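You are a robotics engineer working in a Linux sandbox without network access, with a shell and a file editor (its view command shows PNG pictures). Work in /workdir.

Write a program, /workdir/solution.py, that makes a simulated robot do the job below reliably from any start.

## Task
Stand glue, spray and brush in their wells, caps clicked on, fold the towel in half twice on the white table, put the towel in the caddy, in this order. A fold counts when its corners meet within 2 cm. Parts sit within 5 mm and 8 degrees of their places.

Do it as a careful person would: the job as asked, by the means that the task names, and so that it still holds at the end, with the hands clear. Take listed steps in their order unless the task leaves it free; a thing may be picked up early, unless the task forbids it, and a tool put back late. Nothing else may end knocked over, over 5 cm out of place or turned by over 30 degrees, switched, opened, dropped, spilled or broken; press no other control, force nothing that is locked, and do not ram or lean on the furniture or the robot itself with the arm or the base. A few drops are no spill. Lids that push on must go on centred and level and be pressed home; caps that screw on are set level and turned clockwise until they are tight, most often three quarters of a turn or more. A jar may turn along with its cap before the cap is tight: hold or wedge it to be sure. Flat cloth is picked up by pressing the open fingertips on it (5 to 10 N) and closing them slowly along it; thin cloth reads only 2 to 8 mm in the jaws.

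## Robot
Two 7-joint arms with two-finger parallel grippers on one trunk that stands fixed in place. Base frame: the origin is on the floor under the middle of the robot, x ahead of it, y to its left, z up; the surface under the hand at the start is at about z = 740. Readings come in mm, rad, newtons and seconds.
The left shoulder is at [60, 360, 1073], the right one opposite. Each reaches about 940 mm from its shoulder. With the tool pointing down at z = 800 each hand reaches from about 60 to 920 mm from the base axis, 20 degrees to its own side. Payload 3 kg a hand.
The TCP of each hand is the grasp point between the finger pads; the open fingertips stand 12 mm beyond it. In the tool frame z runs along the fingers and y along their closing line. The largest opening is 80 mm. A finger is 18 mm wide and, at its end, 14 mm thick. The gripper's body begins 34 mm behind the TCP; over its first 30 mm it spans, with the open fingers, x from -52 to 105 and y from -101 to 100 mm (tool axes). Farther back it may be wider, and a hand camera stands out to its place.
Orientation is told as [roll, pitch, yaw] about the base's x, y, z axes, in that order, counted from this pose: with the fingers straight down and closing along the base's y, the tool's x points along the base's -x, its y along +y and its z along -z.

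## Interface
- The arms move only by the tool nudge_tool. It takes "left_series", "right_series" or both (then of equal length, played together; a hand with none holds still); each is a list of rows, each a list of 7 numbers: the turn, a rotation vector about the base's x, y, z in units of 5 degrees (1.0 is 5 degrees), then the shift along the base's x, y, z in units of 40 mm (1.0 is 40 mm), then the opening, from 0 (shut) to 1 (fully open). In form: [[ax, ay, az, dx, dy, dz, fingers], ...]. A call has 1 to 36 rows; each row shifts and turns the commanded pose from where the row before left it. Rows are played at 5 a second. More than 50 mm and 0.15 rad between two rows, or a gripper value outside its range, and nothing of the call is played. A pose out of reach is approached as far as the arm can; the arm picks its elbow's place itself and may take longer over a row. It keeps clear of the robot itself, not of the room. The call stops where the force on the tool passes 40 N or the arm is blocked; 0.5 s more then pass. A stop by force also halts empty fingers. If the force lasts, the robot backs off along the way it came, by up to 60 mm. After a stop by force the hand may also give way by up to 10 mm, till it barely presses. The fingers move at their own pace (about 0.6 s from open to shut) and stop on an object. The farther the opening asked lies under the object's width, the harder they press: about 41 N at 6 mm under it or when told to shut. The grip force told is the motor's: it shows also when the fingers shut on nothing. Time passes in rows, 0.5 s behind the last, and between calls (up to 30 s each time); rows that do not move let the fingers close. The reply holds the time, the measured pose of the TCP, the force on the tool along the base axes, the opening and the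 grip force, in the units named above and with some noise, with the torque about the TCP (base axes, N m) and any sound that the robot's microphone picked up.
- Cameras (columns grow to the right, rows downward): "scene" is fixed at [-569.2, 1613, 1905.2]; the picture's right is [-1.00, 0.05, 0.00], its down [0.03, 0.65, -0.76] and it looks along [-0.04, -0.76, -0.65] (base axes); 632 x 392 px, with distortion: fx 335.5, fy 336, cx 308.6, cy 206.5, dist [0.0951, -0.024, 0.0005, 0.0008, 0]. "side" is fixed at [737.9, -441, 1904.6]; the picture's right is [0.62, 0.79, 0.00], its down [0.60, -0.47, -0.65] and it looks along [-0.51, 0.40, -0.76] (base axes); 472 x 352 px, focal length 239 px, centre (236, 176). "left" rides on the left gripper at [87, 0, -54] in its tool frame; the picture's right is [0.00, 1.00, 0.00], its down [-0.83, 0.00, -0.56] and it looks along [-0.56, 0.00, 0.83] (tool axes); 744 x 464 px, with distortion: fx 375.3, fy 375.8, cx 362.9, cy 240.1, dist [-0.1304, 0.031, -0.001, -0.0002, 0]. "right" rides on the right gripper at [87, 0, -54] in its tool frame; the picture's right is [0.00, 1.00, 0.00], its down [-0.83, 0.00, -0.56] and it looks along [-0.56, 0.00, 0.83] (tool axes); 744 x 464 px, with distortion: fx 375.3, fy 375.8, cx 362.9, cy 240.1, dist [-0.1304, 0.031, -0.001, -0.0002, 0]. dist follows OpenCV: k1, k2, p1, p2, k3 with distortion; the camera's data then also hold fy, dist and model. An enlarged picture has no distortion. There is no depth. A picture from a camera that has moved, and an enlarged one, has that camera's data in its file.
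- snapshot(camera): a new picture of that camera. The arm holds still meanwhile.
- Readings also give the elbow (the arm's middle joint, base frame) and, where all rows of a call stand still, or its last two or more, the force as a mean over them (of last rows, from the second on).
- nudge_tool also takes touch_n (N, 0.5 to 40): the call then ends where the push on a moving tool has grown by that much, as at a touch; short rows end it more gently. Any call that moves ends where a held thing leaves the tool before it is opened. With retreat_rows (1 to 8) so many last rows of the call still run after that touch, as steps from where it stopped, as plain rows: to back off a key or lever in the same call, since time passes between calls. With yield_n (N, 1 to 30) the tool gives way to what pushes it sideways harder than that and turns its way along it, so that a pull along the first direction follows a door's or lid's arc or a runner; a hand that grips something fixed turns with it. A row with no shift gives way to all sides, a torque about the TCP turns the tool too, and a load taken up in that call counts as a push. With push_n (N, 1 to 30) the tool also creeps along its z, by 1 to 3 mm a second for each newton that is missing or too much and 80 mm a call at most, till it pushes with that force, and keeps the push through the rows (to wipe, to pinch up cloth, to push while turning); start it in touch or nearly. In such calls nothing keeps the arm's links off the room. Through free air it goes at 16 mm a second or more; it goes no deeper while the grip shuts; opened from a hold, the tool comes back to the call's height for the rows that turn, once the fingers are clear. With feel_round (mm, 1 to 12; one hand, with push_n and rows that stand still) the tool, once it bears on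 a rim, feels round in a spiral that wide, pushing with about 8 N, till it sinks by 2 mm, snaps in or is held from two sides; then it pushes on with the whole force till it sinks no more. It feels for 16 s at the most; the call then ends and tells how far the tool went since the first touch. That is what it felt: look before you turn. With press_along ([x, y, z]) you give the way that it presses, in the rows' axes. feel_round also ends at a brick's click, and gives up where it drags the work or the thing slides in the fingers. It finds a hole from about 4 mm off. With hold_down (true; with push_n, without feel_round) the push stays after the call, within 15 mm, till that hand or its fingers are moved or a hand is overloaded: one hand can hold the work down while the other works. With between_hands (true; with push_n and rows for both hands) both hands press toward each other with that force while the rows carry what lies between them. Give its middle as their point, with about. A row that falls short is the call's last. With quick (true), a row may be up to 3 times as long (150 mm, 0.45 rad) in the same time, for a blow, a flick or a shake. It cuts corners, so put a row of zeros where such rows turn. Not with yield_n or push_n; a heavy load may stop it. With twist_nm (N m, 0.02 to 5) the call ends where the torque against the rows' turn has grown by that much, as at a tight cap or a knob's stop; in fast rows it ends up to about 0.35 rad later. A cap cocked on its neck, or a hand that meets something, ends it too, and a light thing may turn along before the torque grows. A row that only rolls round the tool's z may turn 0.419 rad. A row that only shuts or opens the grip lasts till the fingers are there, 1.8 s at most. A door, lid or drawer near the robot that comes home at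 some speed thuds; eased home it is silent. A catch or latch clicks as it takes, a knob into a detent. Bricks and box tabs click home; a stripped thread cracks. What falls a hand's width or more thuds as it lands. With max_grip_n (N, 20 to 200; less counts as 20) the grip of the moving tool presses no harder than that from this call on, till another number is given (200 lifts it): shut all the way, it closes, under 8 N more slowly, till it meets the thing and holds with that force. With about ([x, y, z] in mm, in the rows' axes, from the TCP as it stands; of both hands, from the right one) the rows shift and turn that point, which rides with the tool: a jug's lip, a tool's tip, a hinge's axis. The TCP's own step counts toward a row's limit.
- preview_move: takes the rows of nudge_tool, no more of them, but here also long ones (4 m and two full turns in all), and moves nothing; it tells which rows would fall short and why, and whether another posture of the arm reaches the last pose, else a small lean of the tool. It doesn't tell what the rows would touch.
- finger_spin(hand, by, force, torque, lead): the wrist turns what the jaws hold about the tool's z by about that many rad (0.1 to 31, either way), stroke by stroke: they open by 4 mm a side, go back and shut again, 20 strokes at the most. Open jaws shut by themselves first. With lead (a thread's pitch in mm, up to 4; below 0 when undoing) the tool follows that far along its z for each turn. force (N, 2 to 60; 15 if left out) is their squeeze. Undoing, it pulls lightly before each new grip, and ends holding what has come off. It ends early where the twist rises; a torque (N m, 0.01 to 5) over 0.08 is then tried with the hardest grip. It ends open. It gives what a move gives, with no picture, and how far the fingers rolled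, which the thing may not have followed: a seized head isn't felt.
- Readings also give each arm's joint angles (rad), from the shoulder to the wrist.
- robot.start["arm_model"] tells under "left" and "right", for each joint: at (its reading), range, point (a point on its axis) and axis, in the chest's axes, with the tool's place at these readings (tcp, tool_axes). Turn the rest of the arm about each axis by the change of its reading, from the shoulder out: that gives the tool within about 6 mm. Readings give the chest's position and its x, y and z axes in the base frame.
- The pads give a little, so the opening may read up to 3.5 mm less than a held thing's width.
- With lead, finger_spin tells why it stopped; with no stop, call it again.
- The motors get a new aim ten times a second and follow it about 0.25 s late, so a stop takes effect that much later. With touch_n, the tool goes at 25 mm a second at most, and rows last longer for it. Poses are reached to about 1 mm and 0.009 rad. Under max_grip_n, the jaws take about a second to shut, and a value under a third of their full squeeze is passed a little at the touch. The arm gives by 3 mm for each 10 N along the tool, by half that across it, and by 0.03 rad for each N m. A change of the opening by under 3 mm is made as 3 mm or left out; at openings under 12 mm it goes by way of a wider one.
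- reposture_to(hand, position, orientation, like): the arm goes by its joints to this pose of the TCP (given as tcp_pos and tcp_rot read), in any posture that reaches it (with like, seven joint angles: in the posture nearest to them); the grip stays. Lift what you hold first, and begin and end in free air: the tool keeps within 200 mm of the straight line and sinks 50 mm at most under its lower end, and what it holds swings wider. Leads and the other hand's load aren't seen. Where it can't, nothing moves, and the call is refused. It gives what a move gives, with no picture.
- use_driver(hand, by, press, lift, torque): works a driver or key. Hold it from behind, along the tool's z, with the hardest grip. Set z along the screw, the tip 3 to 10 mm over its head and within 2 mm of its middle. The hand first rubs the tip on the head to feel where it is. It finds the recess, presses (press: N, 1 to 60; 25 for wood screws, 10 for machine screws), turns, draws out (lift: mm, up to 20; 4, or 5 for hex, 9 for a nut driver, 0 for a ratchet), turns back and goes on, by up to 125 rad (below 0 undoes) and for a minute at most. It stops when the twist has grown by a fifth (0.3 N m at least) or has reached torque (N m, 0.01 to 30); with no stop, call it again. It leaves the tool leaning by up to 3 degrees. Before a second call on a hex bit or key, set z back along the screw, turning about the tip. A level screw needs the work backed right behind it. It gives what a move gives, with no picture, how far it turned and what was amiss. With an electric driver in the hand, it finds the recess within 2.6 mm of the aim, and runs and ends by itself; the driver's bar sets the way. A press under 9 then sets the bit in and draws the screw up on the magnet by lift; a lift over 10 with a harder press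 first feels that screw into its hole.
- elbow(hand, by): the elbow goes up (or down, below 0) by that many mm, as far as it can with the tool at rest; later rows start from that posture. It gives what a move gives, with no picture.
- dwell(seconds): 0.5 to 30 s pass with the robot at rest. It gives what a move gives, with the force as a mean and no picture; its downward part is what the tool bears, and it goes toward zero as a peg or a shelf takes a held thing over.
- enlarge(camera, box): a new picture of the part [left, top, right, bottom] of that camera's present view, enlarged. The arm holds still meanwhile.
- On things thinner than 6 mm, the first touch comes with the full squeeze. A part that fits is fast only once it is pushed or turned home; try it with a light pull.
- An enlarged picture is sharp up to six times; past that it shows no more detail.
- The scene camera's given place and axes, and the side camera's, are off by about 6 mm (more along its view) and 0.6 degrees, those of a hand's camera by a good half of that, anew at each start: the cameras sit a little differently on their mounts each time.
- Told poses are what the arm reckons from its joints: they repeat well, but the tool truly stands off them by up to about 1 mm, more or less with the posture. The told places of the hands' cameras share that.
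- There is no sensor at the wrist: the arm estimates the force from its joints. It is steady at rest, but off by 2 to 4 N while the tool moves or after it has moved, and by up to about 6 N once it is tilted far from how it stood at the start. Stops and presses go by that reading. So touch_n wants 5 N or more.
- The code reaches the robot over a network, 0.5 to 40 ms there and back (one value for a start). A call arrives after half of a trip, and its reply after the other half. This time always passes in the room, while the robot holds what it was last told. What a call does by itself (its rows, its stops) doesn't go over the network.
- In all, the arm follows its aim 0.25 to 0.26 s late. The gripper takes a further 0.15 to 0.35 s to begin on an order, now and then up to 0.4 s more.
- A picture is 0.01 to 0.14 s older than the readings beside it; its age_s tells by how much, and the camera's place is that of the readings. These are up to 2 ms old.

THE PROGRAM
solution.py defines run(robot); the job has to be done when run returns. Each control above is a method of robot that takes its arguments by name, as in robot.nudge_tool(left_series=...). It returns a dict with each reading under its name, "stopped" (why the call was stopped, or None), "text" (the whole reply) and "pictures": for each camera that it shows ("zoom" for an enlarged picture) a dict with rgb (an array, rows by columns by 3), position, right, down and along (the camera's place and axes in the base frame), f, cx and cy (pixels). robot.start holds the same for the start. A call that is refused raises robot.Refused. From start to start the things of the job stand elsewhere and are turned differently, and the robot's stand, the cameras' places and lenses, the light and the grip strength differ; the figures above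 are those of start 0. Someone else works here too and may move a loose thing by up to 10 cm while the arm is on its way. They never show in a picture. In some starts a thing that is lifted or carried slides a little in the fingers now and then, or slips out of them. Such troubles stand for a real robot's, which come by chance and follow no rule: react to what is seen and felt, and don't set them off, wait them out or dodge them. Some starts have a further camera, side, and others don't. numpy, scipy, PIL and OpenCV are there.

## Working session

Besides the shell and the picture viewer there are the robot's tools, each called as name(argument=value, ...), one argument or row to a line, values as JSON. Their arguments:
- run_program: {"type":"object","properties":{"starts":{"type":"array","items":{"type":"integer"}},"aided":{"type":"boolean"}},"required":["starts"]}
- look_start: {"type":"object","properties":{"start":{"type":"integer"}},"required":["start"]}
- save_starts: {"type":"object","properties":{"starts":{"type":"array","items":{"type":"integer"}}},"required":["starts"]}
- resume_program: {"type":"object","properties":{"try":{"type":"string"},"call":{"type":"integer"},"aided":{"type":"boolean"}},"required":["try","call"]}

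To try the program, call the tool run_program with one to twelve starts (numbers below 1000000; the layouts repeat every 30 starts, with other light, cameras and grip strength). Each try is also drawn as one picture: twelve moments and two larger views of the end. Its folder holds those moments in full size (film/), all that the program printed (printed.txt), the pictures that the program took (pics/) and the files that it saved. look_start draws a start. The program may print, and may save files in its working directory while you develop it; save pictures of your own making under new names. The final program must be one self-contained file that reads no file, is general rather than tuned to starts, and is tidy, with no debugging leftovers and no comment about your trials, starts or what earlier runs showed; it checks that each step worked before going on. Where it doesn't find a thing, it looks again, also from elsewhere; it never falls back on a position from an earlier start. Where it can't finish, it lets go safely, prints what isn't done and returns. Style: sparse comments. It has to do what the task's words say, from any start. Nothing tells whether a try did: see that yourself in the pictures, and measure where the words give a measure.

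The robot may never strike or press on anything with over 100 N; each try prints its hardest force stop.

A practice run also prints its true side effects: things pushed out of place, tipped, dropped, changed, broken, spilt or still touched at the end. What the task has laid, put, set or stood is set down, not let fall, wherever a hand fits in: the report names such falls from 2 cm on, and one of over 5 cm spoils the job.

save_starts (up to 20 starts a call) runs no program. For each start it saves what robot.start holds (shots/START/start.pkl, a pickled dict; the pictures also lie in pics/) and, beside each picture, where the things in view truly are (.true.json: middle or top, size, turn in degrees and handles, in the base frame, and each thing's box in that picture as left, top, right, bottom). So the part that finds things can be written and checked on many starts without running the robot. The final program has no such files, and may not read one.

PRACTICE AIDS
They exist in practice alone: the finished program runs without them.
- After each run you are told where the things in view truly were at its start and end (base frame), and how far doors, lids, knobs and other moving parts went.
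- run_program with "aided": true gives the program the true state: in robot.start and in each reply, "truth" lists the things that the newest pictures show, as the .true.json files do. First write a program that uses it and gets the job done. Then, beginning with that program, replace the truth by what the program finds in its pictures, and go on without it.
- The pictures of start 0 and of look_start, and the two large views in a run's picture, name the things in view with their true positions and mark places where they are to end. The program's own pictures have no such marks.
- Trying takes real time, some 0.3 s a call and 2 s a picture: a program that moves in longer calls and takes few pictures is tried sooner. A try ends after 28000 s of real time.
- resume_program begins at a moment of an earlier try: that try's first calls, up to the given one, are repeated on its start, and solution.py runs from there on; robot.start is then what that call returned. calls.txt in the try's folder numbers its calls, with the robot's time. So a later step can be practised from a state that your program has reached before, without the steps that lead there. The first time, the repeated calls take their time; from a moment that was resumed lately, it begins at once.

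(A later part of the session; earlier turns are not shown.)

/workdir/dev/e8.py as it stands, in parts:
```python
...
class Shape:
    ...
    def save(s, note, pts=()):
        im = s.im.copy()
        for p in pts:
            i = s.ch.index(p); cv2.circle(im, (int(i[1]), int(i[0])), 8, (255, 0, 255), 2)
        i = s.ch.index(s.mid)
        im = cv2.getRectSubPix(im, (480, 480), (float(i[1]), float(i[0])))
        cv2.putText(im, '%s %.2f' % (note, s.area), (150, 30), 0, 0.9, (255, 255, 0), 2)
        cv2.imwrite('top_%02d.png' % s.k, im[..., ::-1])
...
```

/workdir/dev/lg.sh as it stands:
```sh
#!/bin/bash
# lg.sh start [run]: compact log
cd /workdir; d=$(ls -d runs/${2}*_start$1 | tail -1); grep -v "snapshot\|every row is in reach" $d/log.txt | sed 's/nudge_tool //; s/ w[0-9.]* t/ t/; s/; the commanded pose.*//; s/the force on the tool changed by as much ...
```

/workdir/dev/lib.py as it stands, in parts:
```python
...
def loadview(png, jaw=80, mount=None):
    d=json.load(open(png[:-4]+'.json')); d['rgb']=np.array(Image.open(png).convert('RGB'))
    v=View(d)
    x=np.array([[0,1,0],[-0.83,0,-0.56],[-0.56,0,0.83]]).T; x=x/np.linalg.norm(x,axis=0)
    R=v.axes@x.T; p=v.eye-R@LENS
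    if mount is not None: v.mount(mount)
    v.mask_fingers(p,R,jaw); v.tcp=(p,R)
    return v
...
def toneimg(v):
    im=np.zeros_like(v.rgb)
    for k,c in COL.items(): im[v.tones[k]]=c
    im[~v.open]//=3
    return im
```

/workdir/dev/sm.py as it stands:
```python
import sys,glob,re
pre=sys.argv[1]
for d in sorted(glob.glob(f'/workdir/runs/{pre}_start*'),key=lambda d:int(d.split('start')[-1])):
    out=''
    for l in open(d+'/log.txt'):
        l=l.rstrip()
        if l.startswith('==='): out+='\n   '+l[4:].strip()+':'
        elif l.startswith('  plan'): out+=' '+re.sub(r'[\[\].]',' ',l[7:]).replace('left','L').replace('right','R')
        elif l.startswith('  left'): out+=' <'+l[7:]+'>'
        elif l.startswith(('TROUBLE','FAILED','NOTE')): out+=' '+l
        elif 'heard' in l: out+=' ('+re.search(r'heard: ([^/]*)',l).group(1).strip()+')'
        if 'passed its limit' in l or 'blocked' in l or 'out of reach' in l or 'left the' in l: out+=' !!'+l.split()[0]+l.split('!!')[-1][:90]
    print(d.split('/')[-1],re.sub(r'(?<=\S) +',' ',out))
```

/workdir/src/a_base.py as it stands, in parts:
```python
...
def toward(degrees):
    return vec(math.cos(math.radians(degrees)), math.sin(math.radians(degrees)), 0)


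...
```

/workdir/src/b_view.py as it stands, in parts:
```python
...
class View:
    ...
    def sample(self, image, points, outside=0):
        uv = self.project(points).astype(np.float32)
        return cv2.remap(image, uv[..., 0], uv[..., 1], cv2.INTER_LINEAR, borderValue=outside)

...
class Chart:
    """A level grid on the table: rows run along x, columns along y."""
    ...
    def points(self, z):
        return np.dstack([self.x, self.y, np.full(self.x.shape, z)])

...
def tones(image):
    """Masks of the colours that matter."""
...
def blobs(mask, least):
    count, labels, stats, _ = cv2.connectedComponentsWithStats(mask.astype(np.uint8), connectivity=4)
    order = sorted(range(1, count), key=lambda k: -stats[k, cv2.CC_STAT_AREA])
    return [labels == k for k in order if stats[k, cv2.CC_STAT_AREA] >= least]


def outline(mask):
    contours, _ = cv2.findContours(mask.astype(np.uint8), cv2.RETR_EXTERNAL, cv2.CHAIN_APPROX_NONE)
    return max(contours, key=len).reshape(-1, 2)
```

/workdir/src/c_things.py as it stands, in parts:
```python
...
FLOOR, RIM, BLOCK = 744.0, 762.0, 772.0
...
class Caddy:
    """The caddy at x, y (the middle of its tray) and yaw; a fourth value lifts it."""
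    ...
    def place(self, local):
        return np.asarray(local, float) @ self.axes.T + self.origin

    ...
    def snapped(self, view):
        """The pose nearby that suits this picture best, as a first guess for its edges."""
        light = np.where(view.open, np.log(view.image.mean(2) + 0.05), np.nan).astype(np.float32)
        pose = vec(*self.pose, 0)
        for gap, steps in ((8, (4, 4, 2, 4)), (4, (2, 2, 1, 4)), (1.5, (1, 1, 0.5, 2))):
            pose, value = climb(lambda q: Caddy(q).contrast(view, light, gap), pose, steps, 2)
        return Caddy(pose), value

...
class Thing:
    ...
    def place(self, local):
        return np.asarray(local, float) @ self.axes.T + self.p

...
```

```bash
cd /workdir; cat dev/e8.py; cat dev/e9.py; python3 dev/sm.py 018
```

```text
EYE = vec(87, 0, -54)
K=[0]
class Shape:
    def __init__(s, v, note=''):
        ch = Chart((200, -760), (900, 120), 1.0)
        o = v.sample(orangeness(balanced(v.rgb)), ch.points(742), -1)
        m = ndimage.binary_fill_holes(blobs(o > 0, 3000)[0])
        ol = outline(m)
        s.c = ch.place(ol); s.area = m.sum() / 9e4; s.mid = ch.place(np.argwhere(m).mean(0)[::-1])[0]
        ap = cv2.approxPolyDP(ol, 6, True).reshape(-1, 2)
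        s.poly = ch.place(ap)
        P = s.poly
        sg = np.sign(np.sum(P[:, 0] * np.roll(P[:, 1], -1) - P[:, 1] * np.roll(P[:, 0], -1)))
        if sg < 0: s.poly = P = P[::-1]
        n = len(P)
        s.ang = np.array([(heading(P[k - 1] - P[k]) - heading(P[(k + 1) % n] - P[k])) % 360 for k in range(n)])
        im = v.sample(v.rgb, ch.points(742)).copy()
        for p, a in zip(P, s.ang):
            i = ch.index(p); cv2.circle(im, (int(i[1]), int(i[0])), 3, (0, 255, 0), 2); cv2.putText(im, '%d' % a, (int(i[1]) - 40, int(i[0]) + 15), 0, 0.6, (0, 120, 0), 2)
        t = LAST.get('towel')
        if t:
            log('   own', np.array(t['own_corners']).astype(int).tolist(), t['lies_open'], t['top_z'])
            for k, q in enumerate(t['own_corners']):
                i = ch.index(q); cv2.circle(im, (int(i[1]), int(i[0])), 4, (0, 0, 255), 2); cv2.putText(im, '%d:%d' % (k, q[2] - 740), (int(i[1]) + 5, int(i[0])), 0, 0.6, (0, 0, 255), 2)
        s.im, s.ch, s.k = im, ch, K[0]; K[0] += 1
        s.save(note)
    def save(s, note, pts=()):
        im = s.im.copy()
        for p in pts:
            i = s.ch.index(p); cv2.circle(im, (int(i[1]), int(i[0])), 8, (255, 0, 255), 2)
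        i = s.ch.index(s.mid)
        im = cv2.getRectSubPix(im, (480, 480), (float(i[1]), float(i[0])))
        cv2.putText(im, '%s %.2f' % (note, s.area), (150, 30), 0, 0.9, (255, 255, 0), 2)
        cv2.imwrite('top_%02d.png' % s.k, im[..., ::-1])
def look(g, p, note='', height=520):
    R = tool(0, 25)
    g.play([{'right': (at(p, TABLE + height) - R @ EYE, R, 80), 'left': (vec(420, 170, 1000), tool(-90, -10))}])
    return Shape(View(g.call('snapshot', camera='right')['pictures']['right']), note)
def pinch(g, grabs, jaw=30):
    g.play([{h: (at(p, max(860, min(1000, g.aim[h][0][2] - 150))), R, jaw) for h, (p, R) in grabs.items()}, {h: (at(p, 775),) for h, (p, R) in grabs.items()}, {**{h: (at(p, 758),) for h, (p, R) in grabs.items()}, 'speed': 60}])
    g.play([{**{h: () for h in grabs}, 'rows': 3}], push_n=7)
    g.play([{h: (None, None, 0) for h in grabs}], push_n=7)
    for k in range(2):
        if all(g.read[h + '_grip_force'] > 15 for h in grabs): break
        g.play([{h: (g.aim[h][0] + vec(0, 0, 2), None, 0) for h in grabs}])
    g.play([{h: (g.aim[h][0] + vec(0, 0, 25), None, 0) for h in grabs}])
    return all(g.width(h) > 0.8 for h in grabs)
def letgo(g, hands):
    g.play([{h: (None, None, 30) for h in hands}])
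    g.play([{h: (at(g.aim[h][0], 860),) for h in hands}])
def near(yaw, mid=0):
    return mid + wrap(yaw - mid, 180)
def lay1(g, h, length, x0, y):
    stop = g.play([{h: (vec(x0, y, 740 + length + 20), tool(0))}, {h: (vec(x0 + 60, y, 740 + length - 50),), 'speed': 180}, {h: (vec(x0 + length + 10, y, 790),), 'speed': 180},  {h: (vec(x0 + length + 30, y, 765),), 'speed': 100}])
    letgo(g, [h])
def pair(mid, u, d, z, tilt):
    return {'left': (at(mid + u[:2] * d / 2, z), tool(heading(u) - 180, tilt)), 'right': (at(mid - u[:2] * d / 2, z), tool(heading(u), tilt))}
def lay2(g, xe, y, length, tilt):
    a, b = g.aim['left'][0][:2], g.aim['right'][0][:2]
    d = norm(a - b); u = unit(a - b); mid = (a + b) / 2
    legs = []
    goal = vec(xe - length - 40, y)
    for f in np.linspace(0, 1, 5)[1:]:
        legs.append(pair(mid + f * (goal - mid), toward(heading(u) + f * wrap(90 - heading(u))), d, 785 + f * (length - 20), tilt))
    Y = toward(90)
    legs += [{**pair(vec(xe - length + 20, y), Y, d, 740 + length - 30, tilt), 'speed': 180}, {**pair(vec(xe - 30, y), Y, d, 785, tilt), 'speed': 180}, {**pair(vec(xe, y), Y, d, 760, tilt), 'speed': 100}]
    g.play(legs)
    letgo(g, HANDS)
def grab_edge(g, a, b, inward, tilt, along=14, deep=12):
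    if a[1] < b[1]: a, b = b, a
    u = unit(a - b)
    pr = pair((a + b) / 2 + deep * inward, u, norm(a - b) - 2 * along, 0, tilt)
    return pinch(g, pr)
def square(s):
    rect = cv2.minAreaRect(s.c.astype(np.float32))
    box = cv2.boxPoints(rect).astype(float)
    cs = np.array([s.c[np.argmax(s.c @ unit(b - box.mean(0)))] for b in box])
    return box, cs, rect[1]
def run(robot):
    g = Rig(robot)
    g.call('snapshot', camera='scene'); g.call('snapshot', camera='side')
    tx, ty = LAST['white tableT']['top'][:2]
    cd = LAST['caddyT']; Rz = turn(UP, cd['yaw'])
    ymin = min((vec(*cd['top']) + Rz @ vec(a, b, 0))[1] for a in (-110, 110) for b in (-110, 170))
    x0 = tx - 395; y = min(ymin - 190, -170)
    tilt = -15 if int(cd['top'][0]) % 2 else 0
    log('zone', x0, y, 'tilt', tilt)
    xe = x0 + 325
    s = look(g, vec(x0 + 220, ty - 20))
    laid = False
    for it in range(7):
        box, cs, size = square(s)
        if s.area > 0.93 and max(np.linalg.norm(box - cs, axis=1)) < 22: break
        P, n = s.poly, len(s.poly)
        best = None
        for k in range(n):
            a, b = P[k], P[(k + 1) % n]; l = norm(a - b)
            ra, rb = [math.exp(-((s.ang[j % n] - 90) / 18) ** 2) for j in (k, k + 1)]
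            if l > 320 or l < 130 or max(s.ang[k], s.ang[(k + 1) % n]) > 170: continue
            score = max(ra, rb) * l / 300 + (ra * rb if l > 275 else 0)
            score *= 1 - 0.3 * abs(unit(a - b)[0])
            if max(a[0], b[0]) > x0 + 360: score *= 0.3
            if best is None or score > best[0]: best = (score, a, b)
        if laid and best and best[0] > 0.2:
            _, a, b = best
            s.save('two %.2f' % best[0], (a, b))
            u = unit(b - a)
            if grab_edge(g, a, b, vec(-u[1], u[0]), tilt):
                lay2(g, xe, y, 300, tilt)
            else:
                letgo(g, HANDS); log('MISS2')
            s = look(g, vec(xe - 140, y))
        else:
            tip = s.c[np.argmax(np.linalg.norm(s.c - s.mid, axis=1))] if not laid else s.c[np.argmin(s.c[:, 0])]
            d = unit(s.c[np.linalg.norm(s.c - tip, axis=1) < 40].mean(0) - tip)
            s.save('one', (tip,))
            if pinch(g, {'right': (tip + 16 * d, tool(near(heading(d))))}):
                lay1(g, 'right', 400, x0, y - 20); laid = True
            else:
                letgo(g, ['right']); log('MISS1')
            s = look(g, vec(x0 + 230, y))
    else:
        return
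    log('FLAT after', it)
    order = np.argsort(cs[:, 0]); nearc, farc = cs[order[:2]], cs[order[2:]]
    nearc = nearc[np.argsort(-nearc[:, 1])]; farc = farc[np.argsort(-farc[:, 1])]
    back = unit(nearc.mean(0) - farc.mean(0))
    s.save('fold1', farc)
    if not grab_edge(g, farc[0], farc[1], back, tilt): return letgo(g, HANDS)
    u = unit(nearc[0] - nearc[1]); d = norm(g.aim['left'][0] - g.aim['right'][0])
    m0, m1 = farc.mean(0) + 12 * back, nearc.mean(0) - 12 * back
    legs = [pair(m0 + (m1 - m0) * f, u, d, 758 + 95 * math.sin(math.pi * f) ** 0.8, tilt) for f in (0.15, 0.3, 0.5, 0.7, 0.85, 0.95, 0.9999)]
    g.play(legs, speed=150)
    g.call('snapshot', camera='left')
    letgo(g, HANDS)
    s = look(g, nearc.mean(0) - 75 * back, height=400)
    box, cs, size = square(s)
    order = np.argsort(cs[:, 1]); rc, lc = cs[order[:2]].mean(0), cs[order[2:]].mean(0)
    d = unit(lc - rc)
    s.save('fold2', [rc])
    R = tool(heading(d) - 90)
    if not pinch(g, {'right': (rc + 12 * d, R)}, jaw=40): return letgo(g, ['right'])
    m0, m1 = rc + 12 * d, lc - 12 * d
    R = tool(heading(d) - 90)
    g.play([{'right': (at(m0 + (m1 - m0) * f, 762 + 95 * math.sin(math.pi * f) ** 0.8),)} for f in (0.15, 0.3, 0.5, 0.7, 0.85, 0.95, 0.9999)], speed=150)
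    letgo(g, ['right'])
    s = look(g, lc - 75 * d, 'end', height=400)
def test(g, h, k, mode, inset, jaw, steps, push, along=14, tilt=0):
    c = corners(g, h)
    o = c[k]; e1 = unit((c[(k + 1) % 4] - o) * [1, 1, 0]); e2 = unit((c[k - 1] - o) * [1, 1, 0]); d = unit(e1 + e2)
    if abs(e1[0]) < abs(e2[0]): e1, e2 = e2, e1
    if mode == 'A': p, cl = o + inset * d, np.cross(d, UP)
    if mode == 'B': p, cl = o + inset * e1 + along * e2, e1
    if mode == 'C': p, cl = o + inset * d, d
    yaw = heading(cl) - 90; mid = -60 if h == 'left' else 60
    R = tool(mid + wrap(yaw - mid, 180), tilt)
    dz = 9 * math.sin(math.radians(abs(tilt))) - 12 * (1 - math.cos(math.radians(tilt)))
    g.play([{h: (at(p, 790), R, jaw)}, {h: (at(p, 762),)}, {h: (at(p, 753.7 + dz - push * 0.3),), 'speed': 30}])
    z, F = g.pos(h)[2], g.force(h)[2]
    t = g.read['time']
    g.play([{h: (None, None, 0), 'rows': steps, 'slow': True}])
    t = g.read['time'] - t
    w0, gf = g.width(h), g.read[h + '_grip_force']
    g.play([{h: (at(p, 800) - 10 * d,)}])
    w = g.width(h)
    pic = g.call('snapshot', camera=h)['pictures'][h]['rgb']
    c2 = np.array(LAST['towel']['own_corners'])[k] - g.pos(h)
    log('RES', h, mode, 'inset', inset, 'jaw', jaw, 'steps', steps, 'push', push, 'tilt', tilt, '| z', z, 'F', F, 't %.1f' % t, 'w', w0, gf, '->', w, 'corner', np.round(c2 @ R).tolist())
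    g.play([{h: (at(p, 758),)}, {h: (None, None, 30)}, {h: (at(p, 800),)}])
def run(robot):
    g = Rig(robot)
    g.play([{'right': (vec(585, -357, 850), tool(90)), 'left': (vec(400, 170, 1000),)}])
    for v in [('B', 12, 30, 1, 8), ('B', 12, 30, 3, 8), ('B', 12, 30, 6, 8), ('B', 20, 40, 1, 8), ('B', 20, 40, 4, 8), ('B', 5, 40, 4, 8), ('B', 12, 40, 4, 15),
              ('A', 16, 30, 3, 8), ('A', 25, 30, 3, 8), ('A', 25, 30, 1, 8), ('A', 30, 44, 4, 8), ('C', 15, 40, 4, 8), ('C', 25, 40, 4, 8), ('B', 15, 40, 4, 8, 14, -20)]:
        test(g, 'right', 1, *v)
018_start1 
   glue: L -86 0 0 -91 0 0 <-0.1>
   spray: L -49 0 0 -58 0 0 <-0.1>
   brush: L -52 -15 -0 35 75 -0 NOTE slid [-1. -1. 3.] 1 <2.3>
   glue cap: L -58 0 0 -61 0 0 <0.3> (snap) <-1.0>
   spray cap: L -48 0 0 -58 0 0 (snap) <0.8>
018_start2 
   glue: L -70 0 0 -74 0 0 NOTE slid [-1. 2. 3.] 2 <2.9>
   spray: L -72 0 0 -80 0 0 <0.0>
   brush: L 47 -15 -0 -102 75 0 TROUBLE the brush is no longer where it was seen
   brush: L 47 -15 -0 -102 75 0 TROUBLE the brush is no longer where it was seen
   brush: L 47 -15 -0 -102 75 0 TROUBLE the brush is no longer where it was seen FAILED the brush could not be put in place
018_start3 
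   glue: L -51 0 0 -54 0 0 <-0.4>
   spray: L -62 0 0 -47 0 0 <0.2>
   brush: L -172 -15 0 48 75 -0 NOTE slid [-4. -4. 4.] 5 <30.9> <F 18.3>
   glue cap: L -37 0 0 -54 0 0 <0.5> (snap) <-0.8>
   spray cap: L -26 0 0 -47 0 0 <0.7> (snap) <-0.6>
018_start5 
   glue: L -16 0 0 9 0 0 <0.4>
   spray: L -26 0 0 -32 0 0 <0.0>
   brush: L -38 -15 0 63 75 0 <0.1> FAILED the caddy was not found
018_start6 
   glue: L -43 0 0 -48 0 0 <0.0>
   spray: L -56 0 0 -55 0 0 <-0.3>
   brush: L -95 -15 0 44 75 0 NOTE slid [-3. -3. 1.] 3 <30.3> <F 30.1> (thud) (thud)
   brush: TROUBLE the brush was not found
   brush: TROUBLE the brush was not found FAILED the brush could not be put in place
018_start7 
   glue: L -39 0 0 -48 0 0 <0.6>
   spray: L -38 0 0 -50 0 0 <0.2>
   brush: L -15 -15 0 -113 75 0 NOTE slid [2. 6. 3.] 5 <30.4> <F 30.2>
   brush: TROUBLE no way to take the brush to its place
   brush: TROUBLE no way to take the brush to its place FAILED the brush could not be put in place
018_start8 
   glue: L -44 0 0 -41 0 0 <-0.1>
   spray: L -49 0 0 -39 0 0 <-0.1>
   brush: TROUBLE no way to take the brush to its place
   brush: TROUBLE no way to take the brush to its place
   brush: TROUBLE no way to take the brush to its place FAILED the brush could not be put in place
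018_start10 
   glue: L -35 0 0 -42 0 0 <-0.1>
   spray: L -33 0 0 -44 0 0 <0.1>
   brush: L -8 -15 -0 -108 75 0 <25.8> <F -2.2>
   glue cap: L -42 0 0 -42 0 0 <0.5> (snap) <-0.8>
   spray cap: L -41 0 0 -45 0 0 NOTE slid [-1. 2. 2.] 2 (snap) <2.0>
018_start11 
   glue: L -52 0 0 -54 0 0 NOTE slid [-1. 2. 3.] 0 <29.5> <F 3.1>
   spray: L -37 0 0 -25 0 0 !!#41 stopped in row 5 (left hand): the held thing left the tool; the commanded pose is now the TROUBLE the left hand was stopped on its way: stopped in row 5 (left hand): the held thing left the tool; the commanded pose is now the measured one !!TROUBLETROUBLE the left hand was stopped on its way: stopped in row 5 (left hand): the held thing
   spray: L -37 0 0 -25 0 0 NOTE slid [-2. 1. 3.] 0 <2.9>
   brush: L -195 -15 0 63 75 0 TROUBLE the brush slipped out
   brush: TROUBLE no way to take the brush to its place
   brush: TROUBLE no way to take the brush to its place FAILED the brush could not be put in place
018_start12 
   glue: L -62 0 0 -66 0 0 <0.4>
   spray: L -48 0 0 -72 0 0 <0.0>
   brush: L 52 -15 0 -94 75 0 <27.3> NOTE slid [1. 5. 4.] 4 <F 3.1>
   glue cap: L 0 0 0 -36 0 0 <12.8> (snap) <F -0.1>
   spray cap: L -90 0 0 -87 0 0 <0.4> (snap) <-0.7>
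018_start13 
   glue: L -50 0 0 -61 0 0 <0.1>
   spray: L -32 0 0 -21 0 0 <0.1>
   brush: L -200 -15 0 66 75 -0 NOTE slid [-2. -3. 3.] 2 <29.3> <F 2.4>
   glue cap: L -44 0 0 -31 0 0 (snap) <0.2>
   spray cap: L -43 0 0 -35 0 0 NOTE slid [ 1. -0. -2.] 5 <7.2> NOTE slid [ 3. -2. -2.] 1 <-3.0> (snap) <-4.8>
018_start14 
   glue: L -49 0 0 -49 0 0 <0.1>
   spray: L -46 0 0 -55 0 0 !!#39 stopped in row 4 (left hand): the held thing left the tool; the commanded pose is now the TROUBLE the left hand was stopped on its way: stopped in row 4 (left hand): the held thing left the tool; the commanded pose is now the measured one !!TROUBLETROUBLE the left hand was stopped on its way: stopped in row 4 (left hand): the held thing
   spray: L -46 0 0 -55 0 0 <0.0>
   brush: L -110 -15 0 59 75 -0 <28.9> NOTE slid [-3. -5. 3.] 4 <F 4.6>
   glue cap: L -61 0 0 -49 0 0 <0.3> <-0.2> (snap) <-2.9>
   spray cap: L -79 0 0 -70 0 0 (snap) <0.0> FAILED the caddy was not found
```

View /workdir/start0/pics/000_scene.png

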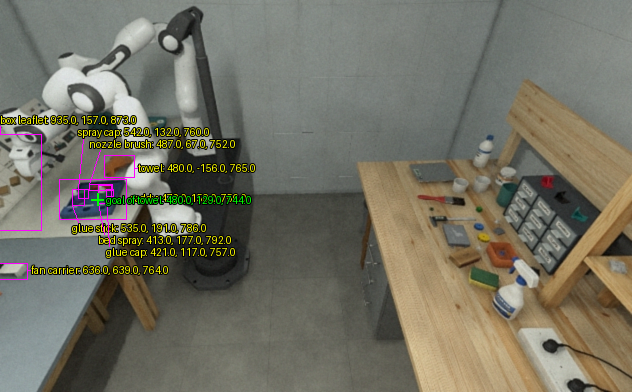

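```bash
cd /workdir; ls runs/018_start2 runs/018_start2/pics | head -80; W=170 dev/lg.sh 2 018 | sed -n '45,75p'
```

```text
runs/018_start2:
calls.txt
dbg_021_hover.jpg
dbg_040_hover.jpg
film
film.png
log.txt
pics
printed.txt
solution.py

runs/018_start2/pics:
000_left.json
000_left.png
000_right.json
000_right.png
000_scene.json
000_scene.png
000_side.json
000_side.png
004_left.json
004_left.png
008_left.json
008_left.png
011_left.json
011_left.png
014_left.json
014_left.png
018_left.json
018_left.png
021_left.json
021_left.png
025_left.json
025_left.png
030_left.json
030_left.png
033_left.json
033_left.png
045_left.json
045_left.png
049_left.json
049_left.png
052_left.json
052_left.png
057_left.json
057_left.png
060_left.json
060_left.png
073_left.json
073_left.png
076_left.json
076_left.png
080_left.json
080_left.png
085_left.json
085_left.png
089_left.json
089_left.png
092_left.json
092_left.png
098_left.json
098_left.png
102_left.json
102_left.png
105_left.json
105_left.png
111_left.json
111_left.png
115_left.json
115_left.png
===  spray
  plan left [-72.   0.   0.] [-80.   0.   0.]
#33 t45.4 | L [538.4, 171.1, 873.9] r[0, 0, -72] F[0.9, -0.1, -0.1] w51.8 g0
  pre spray [-0.9 -2.6  0. ] 0.73
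#35 t46.5 | L [537.3, 168.4, 858.1] r[0, 0, -72] F[0.5, -0.2, -0.4] w51.8 g0
#36 t48.9 | L [537.4, 168.3, 809.6] r[0, 0, -72] F[1.6, 1.4, 1.4] w51.8 g0
#37 t50.5 | L [537.5, 168.3, 809.7] r[0, 0, -72] F[1.5, 1.2, 1.8] w32.3 g25
#39 t52.8 | L [561.2, 67.0, 863.7] r[0, 0, -80] F[1.9, 2.0, 0.1] w32.3 g25
  gauge [-0.4  1.2  1.7] 1.6 0.58
  well 20 22 [-1.9 -2.5  0. ]
#41 t53.9 | L [560.1, 65.9, 855.0] r[0, 0, -80] F[1.5, 0.9, 1.0] w32.3 g25
#42 t54.7 | L [559.9, 65.6, 846.5] r[0, 0, -80] F[1.4, 0.1, 0.1] w32.3 g25
#43 t55.5 | L [560.0, 65.6, 840.5] r[1, -1, -80] F[1.8, 0.8, -0.4] w32.3 g25
  off [ 0.5 -0.1 30.8] 0.4
#44 t57.8 | L [560.7, 65.1, 809.7] r[0, -1, -80] F[2.0, 2.4, 5.8] w32.3 g25
  left 0.0
#45 t59.5 | L [560.6, 65.1, 809.7] r[0, -1, -80] F[2.4, 2.1, 1.3] w46.1 g0
#46 t60.2 | L [560.6, 65.1, 809.7] r[0, -1, -80] F[2.4, 2.1, 1.3] w46.1 g0
#47 t61.7 | L [560.2, 65.4, 899.9] r[1, -1, -80] F[1.5, 1.6, -2.4] w46.1 g0
#48 t65.0 | L [421.8, 133.7, 1011.9] r[0, 0, 0] F[1.9, 0.5, -0.3] w80.0 g0
#50 t67.6 | L [467.4, 192.5, 1012.2] r[0, 0, -75] F[0.2, -0.4, 1.4] w80.0 g0
  stowed? glue [ 0.35  0.57 -0.5 ]
  stowed? spray [ 0.35  0.49 -0.59]
  stowed? brush [ 0.35 -1.  ]
  found brush (array([409. , 207.2, 751.6]), 90)
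  found glue cap (array([493.4, 211.2, 757.4]), 0)
  found spray cap (array([410.6, 120.8, 760. ]), 0)
===  brush
  plan left [ 47. -15.  -0.] [-102.   75.    0.]
#52 t73.2 | L [400.6, 197.7, 809.5] r[0, -15, 48] F[-0.9, 2.2, 1.4] w32.6 g0
  pre brush [ 1.8 -2.1  0. ] 0.5
```

```bash
cd /workdir; W=170 dev/lg.sh 5 018 | tail -32; ls runs/018_start5/pics | tail -30; cat dev/mont.py
```

```text
  found glue cap (array([590.2, 354.6, 757.4]), 0)
  found spray cap (array([494.9, 431.4, 760. ]), 0)
===  brush
  plan left [-38. -15.   0.] [63. 75.  0.]
#52 t72.3 | L [568.7, 446.9, 809.9] r[0, -15, -38] F[0.0, 1.1, -1.9] w33.4 g0
  pre brush [ 1.  -0.5  0. ] 0.91
#54 t73.4 | L [570.0, 446.3, 785.7] r[-1, -15, -38] F[0.4, 0.2, -3.0] w33.4 g0
#55 t74.9 | L [569.4, 447.2, 760.7] r[0, -15, -38] F[1.5, 0.6, -0.5] w33.4 g0
#56 t76.0 | L [569.4, 447.3, 760.0] r[0, -15, -38] F[0.7, 0.9, -0.1] w15.3 g35
#58 t82.2 | L [377.6, 408.7, 862.6] r[-2, 75, 62] F[1.7, 1.8, -2.4] w15.3 g35
  gauge [-1.  -2.5  1.1] 2.5 0.54
  well 30 31 [0.2 0.5 0. ]
#60 t84.1 | L [399.2, 328.4, 853.2] r[-3, 75, 61] F[1.2, 2.3, -1.5] w15.3 g35
#61 t85.0 | L [399.8, 329.5, 845.3] r[-1, 75, 63] F[2.0, 2.7, -2.2] w15.3 g35
#62 t85.7 | L [399.7, 329.4, 839.5] r[-1, 75, 63] F[1.9, 2.8, -1.9] w15.3 g35
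  off [-0.1  0.5 31.4] 0.1
#63 t88.3 | L [399.8, 329.3, 808.2] r[-1, 75, 63] F[0.0, 1.7, 0.3] w15.3 g35 !!  9 (left hand): TOUCH
  left 0.1
#64 t89.6 | L [399.9, 329.3, 808.2] r[-1, 75, 63] F[0.2, 1.4, -1.2] w27.3 g0
#65 t90.5 | L [399.9, 329.3, 808.2] r[-1, 75, 63] F[0.3, 1.4, -1.3] w41.4 g0
#66 t92.0 | L [399.3, 329.2, 900.2] r[0, 75, 64] F[1.9, 1.3, -3.0] w41.4 g0
#67 t95.1 | L [454.5, 357.5, 1011.7] r[0, 0, 0] F[1.3, -0.4, -3.2] w80.0 g0
#69 t97.6 | L [500.2, 416.8, 1012.0] r[0, 0, -75] F[-1.3, 0.2, -2.7] w80.0 g0
#71 t100.3 | L [532.4, 178.3, 1150.0] r[1, 28, 0] F[1.1, 3.7, -4.1] w80.0 g0
#73 t102.0 | L [603.1, 378.5, 1150.5] r[0, 28, 0] F[2.5, 1.0, -2.9] w80.0 g0
#75 t104.8 | L [562.0, -51.2, 1150.8] r[0, 28, 0] F[1.2, 3.8, -2.3] w80.0 g0
#76 preview_move w0.7 left hand would fall short: row 1 (row 1: the arm is stretched; short by 23.0 mm and 0.0 rad; no clear posture reaches the last pose from here; it d
#76 preview_move w0.4 left hand would fall short: row 1 (row 1: the arm is stretched; short by 74.0 mm and 0.157 rad; no clear posture reaches the last pose from here; it
#77 t106.8 | L [675.1, 229.0, 1149.9] r[0, 28, 30] F[1.7, 1.8, -3.1] w80.0 g0
#79 t108.9 | L [463.4, 448.2, 1149.4] r[0, 28, 0] F[0.8, 0.9, -1.4] w80.0 g0
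#81 t117.0 | L [502.2, -241.0, 1150.2] r[0, 28, 90] F[0.4, 1.8, -2.9] w80.0 g0
FAILED the caddy was not found
058_left.json
058_left.png
061_left.json
061_left.png
073_left.json
073_left.png
076_left.json
076_left.png
080_left.json
080_left.png
084_left.json
084_left.png
088_left.json
088_left.png
100_left.json
100_left.png
103_left.json
103_left.png
107_left.json
107_left.png
110_left.json
110_left.png
113_left.json
113_left.png
119_left.json
119_left.png
122_left.json
122_left.png
126_left.json
126_left.png
import sys, glob
from PIL import Image, ImageDraw
def mont(files, out, cols=2, w=None, crop=None):
    ims=[Image.open(f).convert('RGB') for f in files]
    if crop: ims=[i.crop(crop) for i in ims]
    w=w or max(i.width for i in ims)
    ims=[i.resize((w,round(i.height*w/i.width)),Image.LANCZOS) for i in ims]
    h=max(i.height for i in ims); rows=(len(ims)+cols-1)//cols
    W=Image.new('RGB',(w*cols,h*rows))
    for k,(i,f) in enumerate(zip(ims,files)):
        ImageDraw.Draw(i).text((3,2),f.split('/')[-1][:-4],fill=(255,255,0))
        W.paste(i,(w*(k%cols),h*(k//cols)))
    W.save(out)
if __name__=='__main__':
    mont(sys.argv[4:], '/workdir/view/'+sys.argv[1]+'.png', int(sys.argv[2]), int(sys.argv[3]) or None)
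```

```bash
cd /workdir; python3 dev/mont.py a 2 744 runs/018_start5/pics/100_left.png runs/018_start5/pics/103_left.png runs/018_start5/pics/110_left.png runs/018_start2/pics/080_left.png runs/018_start5/pics/080_left.png runs/018_start5/pics/088_left.png
```

```text
(no output)
```

View /workdir/view/a.png

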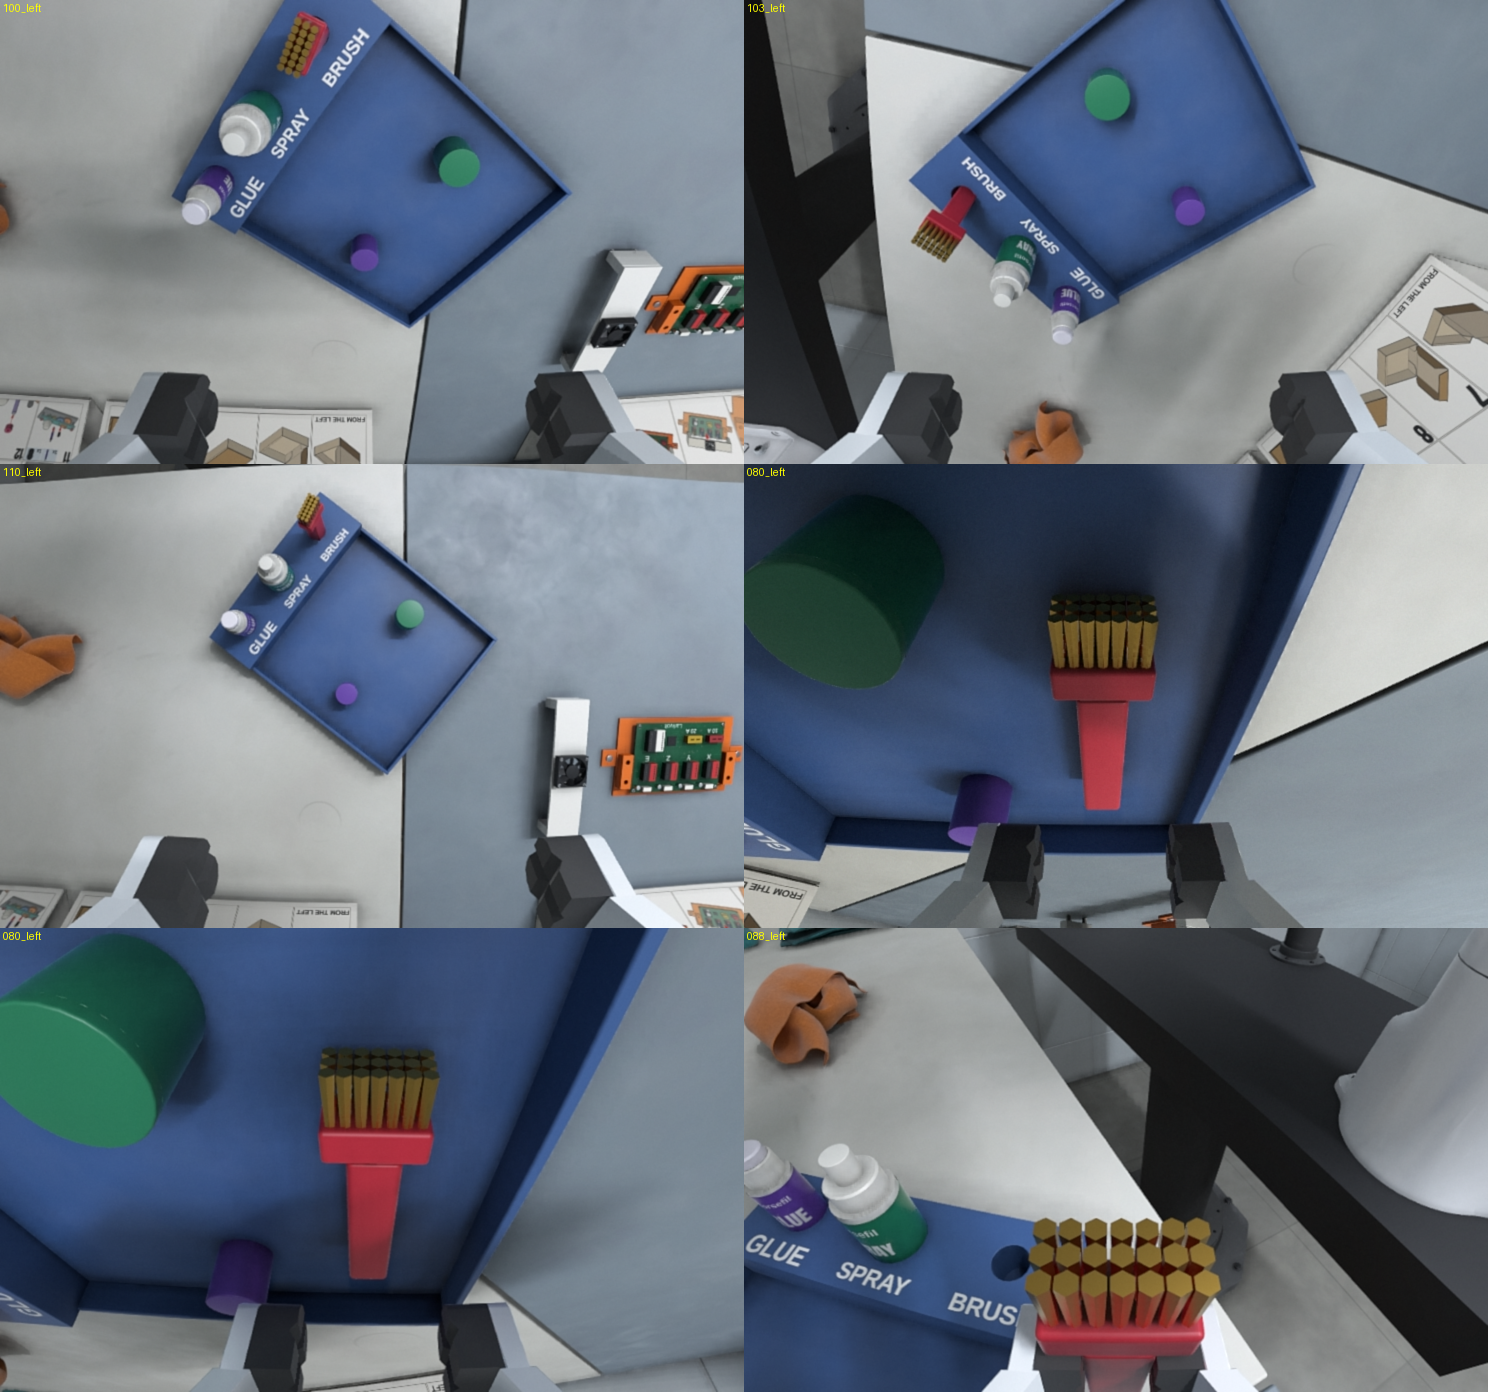

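```bash
cd /workdir; cat > /tmp/t.py <<'E'
exec(open('/workdir/dev/lib.py').read())
for run in ('018_start2','018_start5'):
  for f in sorted(glob.glob(f'runs/{run}/pics/*left.png'))[:16]:
    im=np.array(Image.open(f).convert('RGB')).astype(np.float32)
    top,low=im.max(2),im.min(2); dull=(top-low<0.3*top)&(top<250); br=dull&(top>=np.percentile(top[dull],55))
    m=np.median(im[br],0)
    v=loadview(f); b=v.tones['blue']
    bl=np.median(im[b],0) if b.sum()>100 else np.ones(3)
    print(f[-24:], m, (m/m[1]).round(3), 'blue', bl, (bl/bl[1]).round(2), 'mean', im.mean((0,1)).round())
v=loadview('runs/018_start2/pics/080_left.png',32)
v2=loadview('runs/018_start5/pics/110_left.png',80)
v3=loadview('runs/018_start5/pics/100_left.png',80)
Image.fromarray(np.vstack([np.hstack([v.rgb,toneimg(v)]),np.hstack([v2.rgb,toneimg(v2)]),np.hstack([v3.rgb,toneimg(v3)])])).save('view/a.png')
for v in (v2,v3):
    chart = Chart((100, -700), (950, 800), 2.0)
    blue = v.sample((v.tones["blue"] & v.open).astype(np.uint8), chart.points(RIM))
    for blob in blobs(cv2.morphologyEx(blue, cv2.MORPH_CLOSE, np.ones((5, 5))), 4000)[:2]:
        middle, size, angle = cv2.minAreaRect(chart.place(outline(blob)).astype(np.float32))
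        guesses = [Caddy((*(middle - 30 * toward(yaw + 90)[:2]), yaw)) for yaw in angle + np.arange(0, 360, 90)]
        print(middle,size,[(c.pose,round(val,2)) for c,val in (guess.snapped(v) for guess in guesses)])
E
python3 /tmp/t.py
```

```text
start2/pics/000_left.png [146. 150. 152.] [0.97 1.   1.01] blue [ 49.  69. 104.] [0.71 1.   1.51] mean [114. 120. 124.]
start2/pics/004_left.png [163. 169. 172.] [0.96 1.   1.02] blue [ 55.  75. 109.] [0.73 1.   1.45] mean [133. 137. 138.]
start2/pics/008_left.png [163. 169. 170.] [0.96 1.   1.01] blue [ 54.  75. 110.] [0.72 1.   1.47] mean [126. 131. 137.]
start2/pics/011_left.png [154. 157. 160.] [0.98 1.   1.02] blue [ 55.  75. 111.] [0.73 1.   1.48] mean [116. 122. 127.]
start2/pics/014_left.png [175. 177. 170.] [0.99 1.   0.96] blue [ 51.  71. 105.] [0.72 1.   1.48] mean [112. 115. 119.]
start2/pics/018_left.png [156. 158. 159.] [0.99 1.   1.01] blue [ 55.  76. 112.] [0.72 1.   1.47] mean [119. 123. 127.]
start2/pics/021_left.png [187. 188. 181.] [1.   1.   0.96] blue [ 58.  79. 117.] [0.73 1.   1.48] mean [124. 127. 130.]
start2/pics/025_left.png [170. 172. 167.] [0.99 1.   0.97] blue [ 55.  76. 112.] [0.72 1.   1.47] mean [101. 113. 124.]
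start2/pics/030_left.png [153. 154. 150.] [0.99 1.   0.97] blue [ 52.  73. 108.] [0.71 1.   1.48] mean [ 72.  88. 108.]
start2/pics/033_left.png [176. 177. 170.] [0.99 1.   0.96] blue [47. 65. 96.] [0.72 1.   1.48] mean [113. 118. 125.]
start2/pics/045_left.png [167. 169. 170.] [0.99 1.   1.01] blue [ 60.  82. 121.] [0.73 1.   1.48] mean [127. 132. 137.]
start2/pics/049_left.png [168. 169. 163.] [0.99 1.   0.96] blue [ 50.  70. 104.] [0.71 1.   1.49] mean [110. 113. 116.]
start2/pics/052_left.png [186. 187. 181.] [1.   1.   0.97] blue [ 51.  71. 105.] [0.72 1.   1.48] mean [112. 118. 127.]
start2/pics/057_left.png [188. 189. 183.] [1.   1.   0.97] blue [ 52.  72. 107.] [0.72 1.   1.49] mean [ 97. 108. 123.]
start2/pics/060_left.png [186. 187. 180.] [1.   1.   0.96] blue [ 56.  79. 118.] [0.71 1.   1.49] mean [113. 124. 134.]
start2/pics/073_left.png [162. 164. 167.] [0.99 1.   1.02] blue [ 60.  82. 120.] [0.73 1.   1.46] mean [125. 129. 134.]
start5/pics/000_left.png [159. 165. 174.] [0.96 1.   1.05] blue [ 59.  82. 127.] [0.72 1.   1.55] mean [126. 134. 144.]
start5/pics/005_left.png [166. 169. 171.] [0.98 1.   1.01] blue [ 68.  89. 131.] [0.76 1.   1.47] mean [127. 131. 135.]
start5/pics/008_left.png [154. 160. 167.] [0.96 1.   1.04] blue [ 59.  81. 124.] [0.73 1.   1.53] mean [118. 126. 139.]
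start5/pics/011_left.png [178. 182. 185.] [0.98 1.   1.02] blue [ 64.  89. 136.] [0.72 1.   1.53] mean [129. 139. 153.]
start5/pics/015_left.png [178. 182. 180.] [0.98 1.   0.99] blue [ 61.  84. 129.] [0.73 1.   1.54] mean [115. 122. 134.]
start5/pics/018_left.png [173. 176. 178.] [0.98 1.   1.01] blue [ 62.  86. 132.] [0.72 1.   1.53] mean [128. 137. 148.]
start5/pics/022_left.png [177. 180. 180.] [0.98 1.   1.  ] blue [ 60.  83. 128.] [0.72 1.   1.54] mean [117. 123. 133.]
start5/pics/025_left.png [161. 164. 166.] [0.98 1.   1.01] blue [ 51.  72. 112.] [0.71 1.   1.56] mean [ 94. 107. 127.]
start5/pics/030_left.png [164. 169. 172.] [0.97 1.   1.02] blue [ 51.  72. 111.] [0.71 1.   1.54] mean [ 83.  96. 123.]
start5/pics/034_left.png [162. 165. 164.] [0.98 1.   0.99] blue [ 71.  98. 149.] [0.72 1.   1.52] mean [105. 114. 132.]
start5/pics/046_left.png [156. 159. 160.] [0.98 1.   1.01] blue [ 58.  81. 125.] [0.72 1.   1.54] mean [116. 124. 134.]
start5/pics/049_left.png [184. 187. 186.] [0.98 1.   1.  ] blue [ 65.  90. 138.] [0.72 1.   1.53] mean [121. 128. 139.]
start5/pics/053_left.png [165. 168. 168.] [0.98 1.   1.  ] blue [ 59.  83. 130.] [0.71 1.   1.57] mean [103. 112. 131.]
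start5/pics/058_left.png [183. 189. 193.] [0.97 1.   1.02] blue [ 60.  86. 135.] [0.7  1.   1.57] mean [ 72.  89. 123.]
start5/pics/061_left.png [180. 184. 183.] [0.98 1.   1.  ] blue [ 66.  93. 142.] [0.71 1.   1.53] mean [106. 119. 136.]
start5/pics/073_left.png [179. 182. 186.] [0.98 1.   1.02] blue [ 69.  95. 145.] [0.73 1.   1.53] mean [135. 144. 156.]
(519.4642944335938, 366.8140869140625) (292.6266174316406, 230.57559204101562) [(array([549.94, 341.63,  50.23]), 0.08), (array([544.15, 388.79, 141.73]), 0.18), (array([489.99, 388.  , 232.98]), 0.05), (array([501.78, 335.84, 321.23]), 0.19)]
(521.277587890625, 365.4884033203125) (292.73138427734375, 236.49899291992188) [(array([555.86, 347.94,  51.31]), 0.11), (array([527.83, 390.07, 142.31]), 0.16), (array([489.2 , 391.04, 232.81]), 0.08), (array([502.23, 347.91, 321.81]), 0.17)]
```

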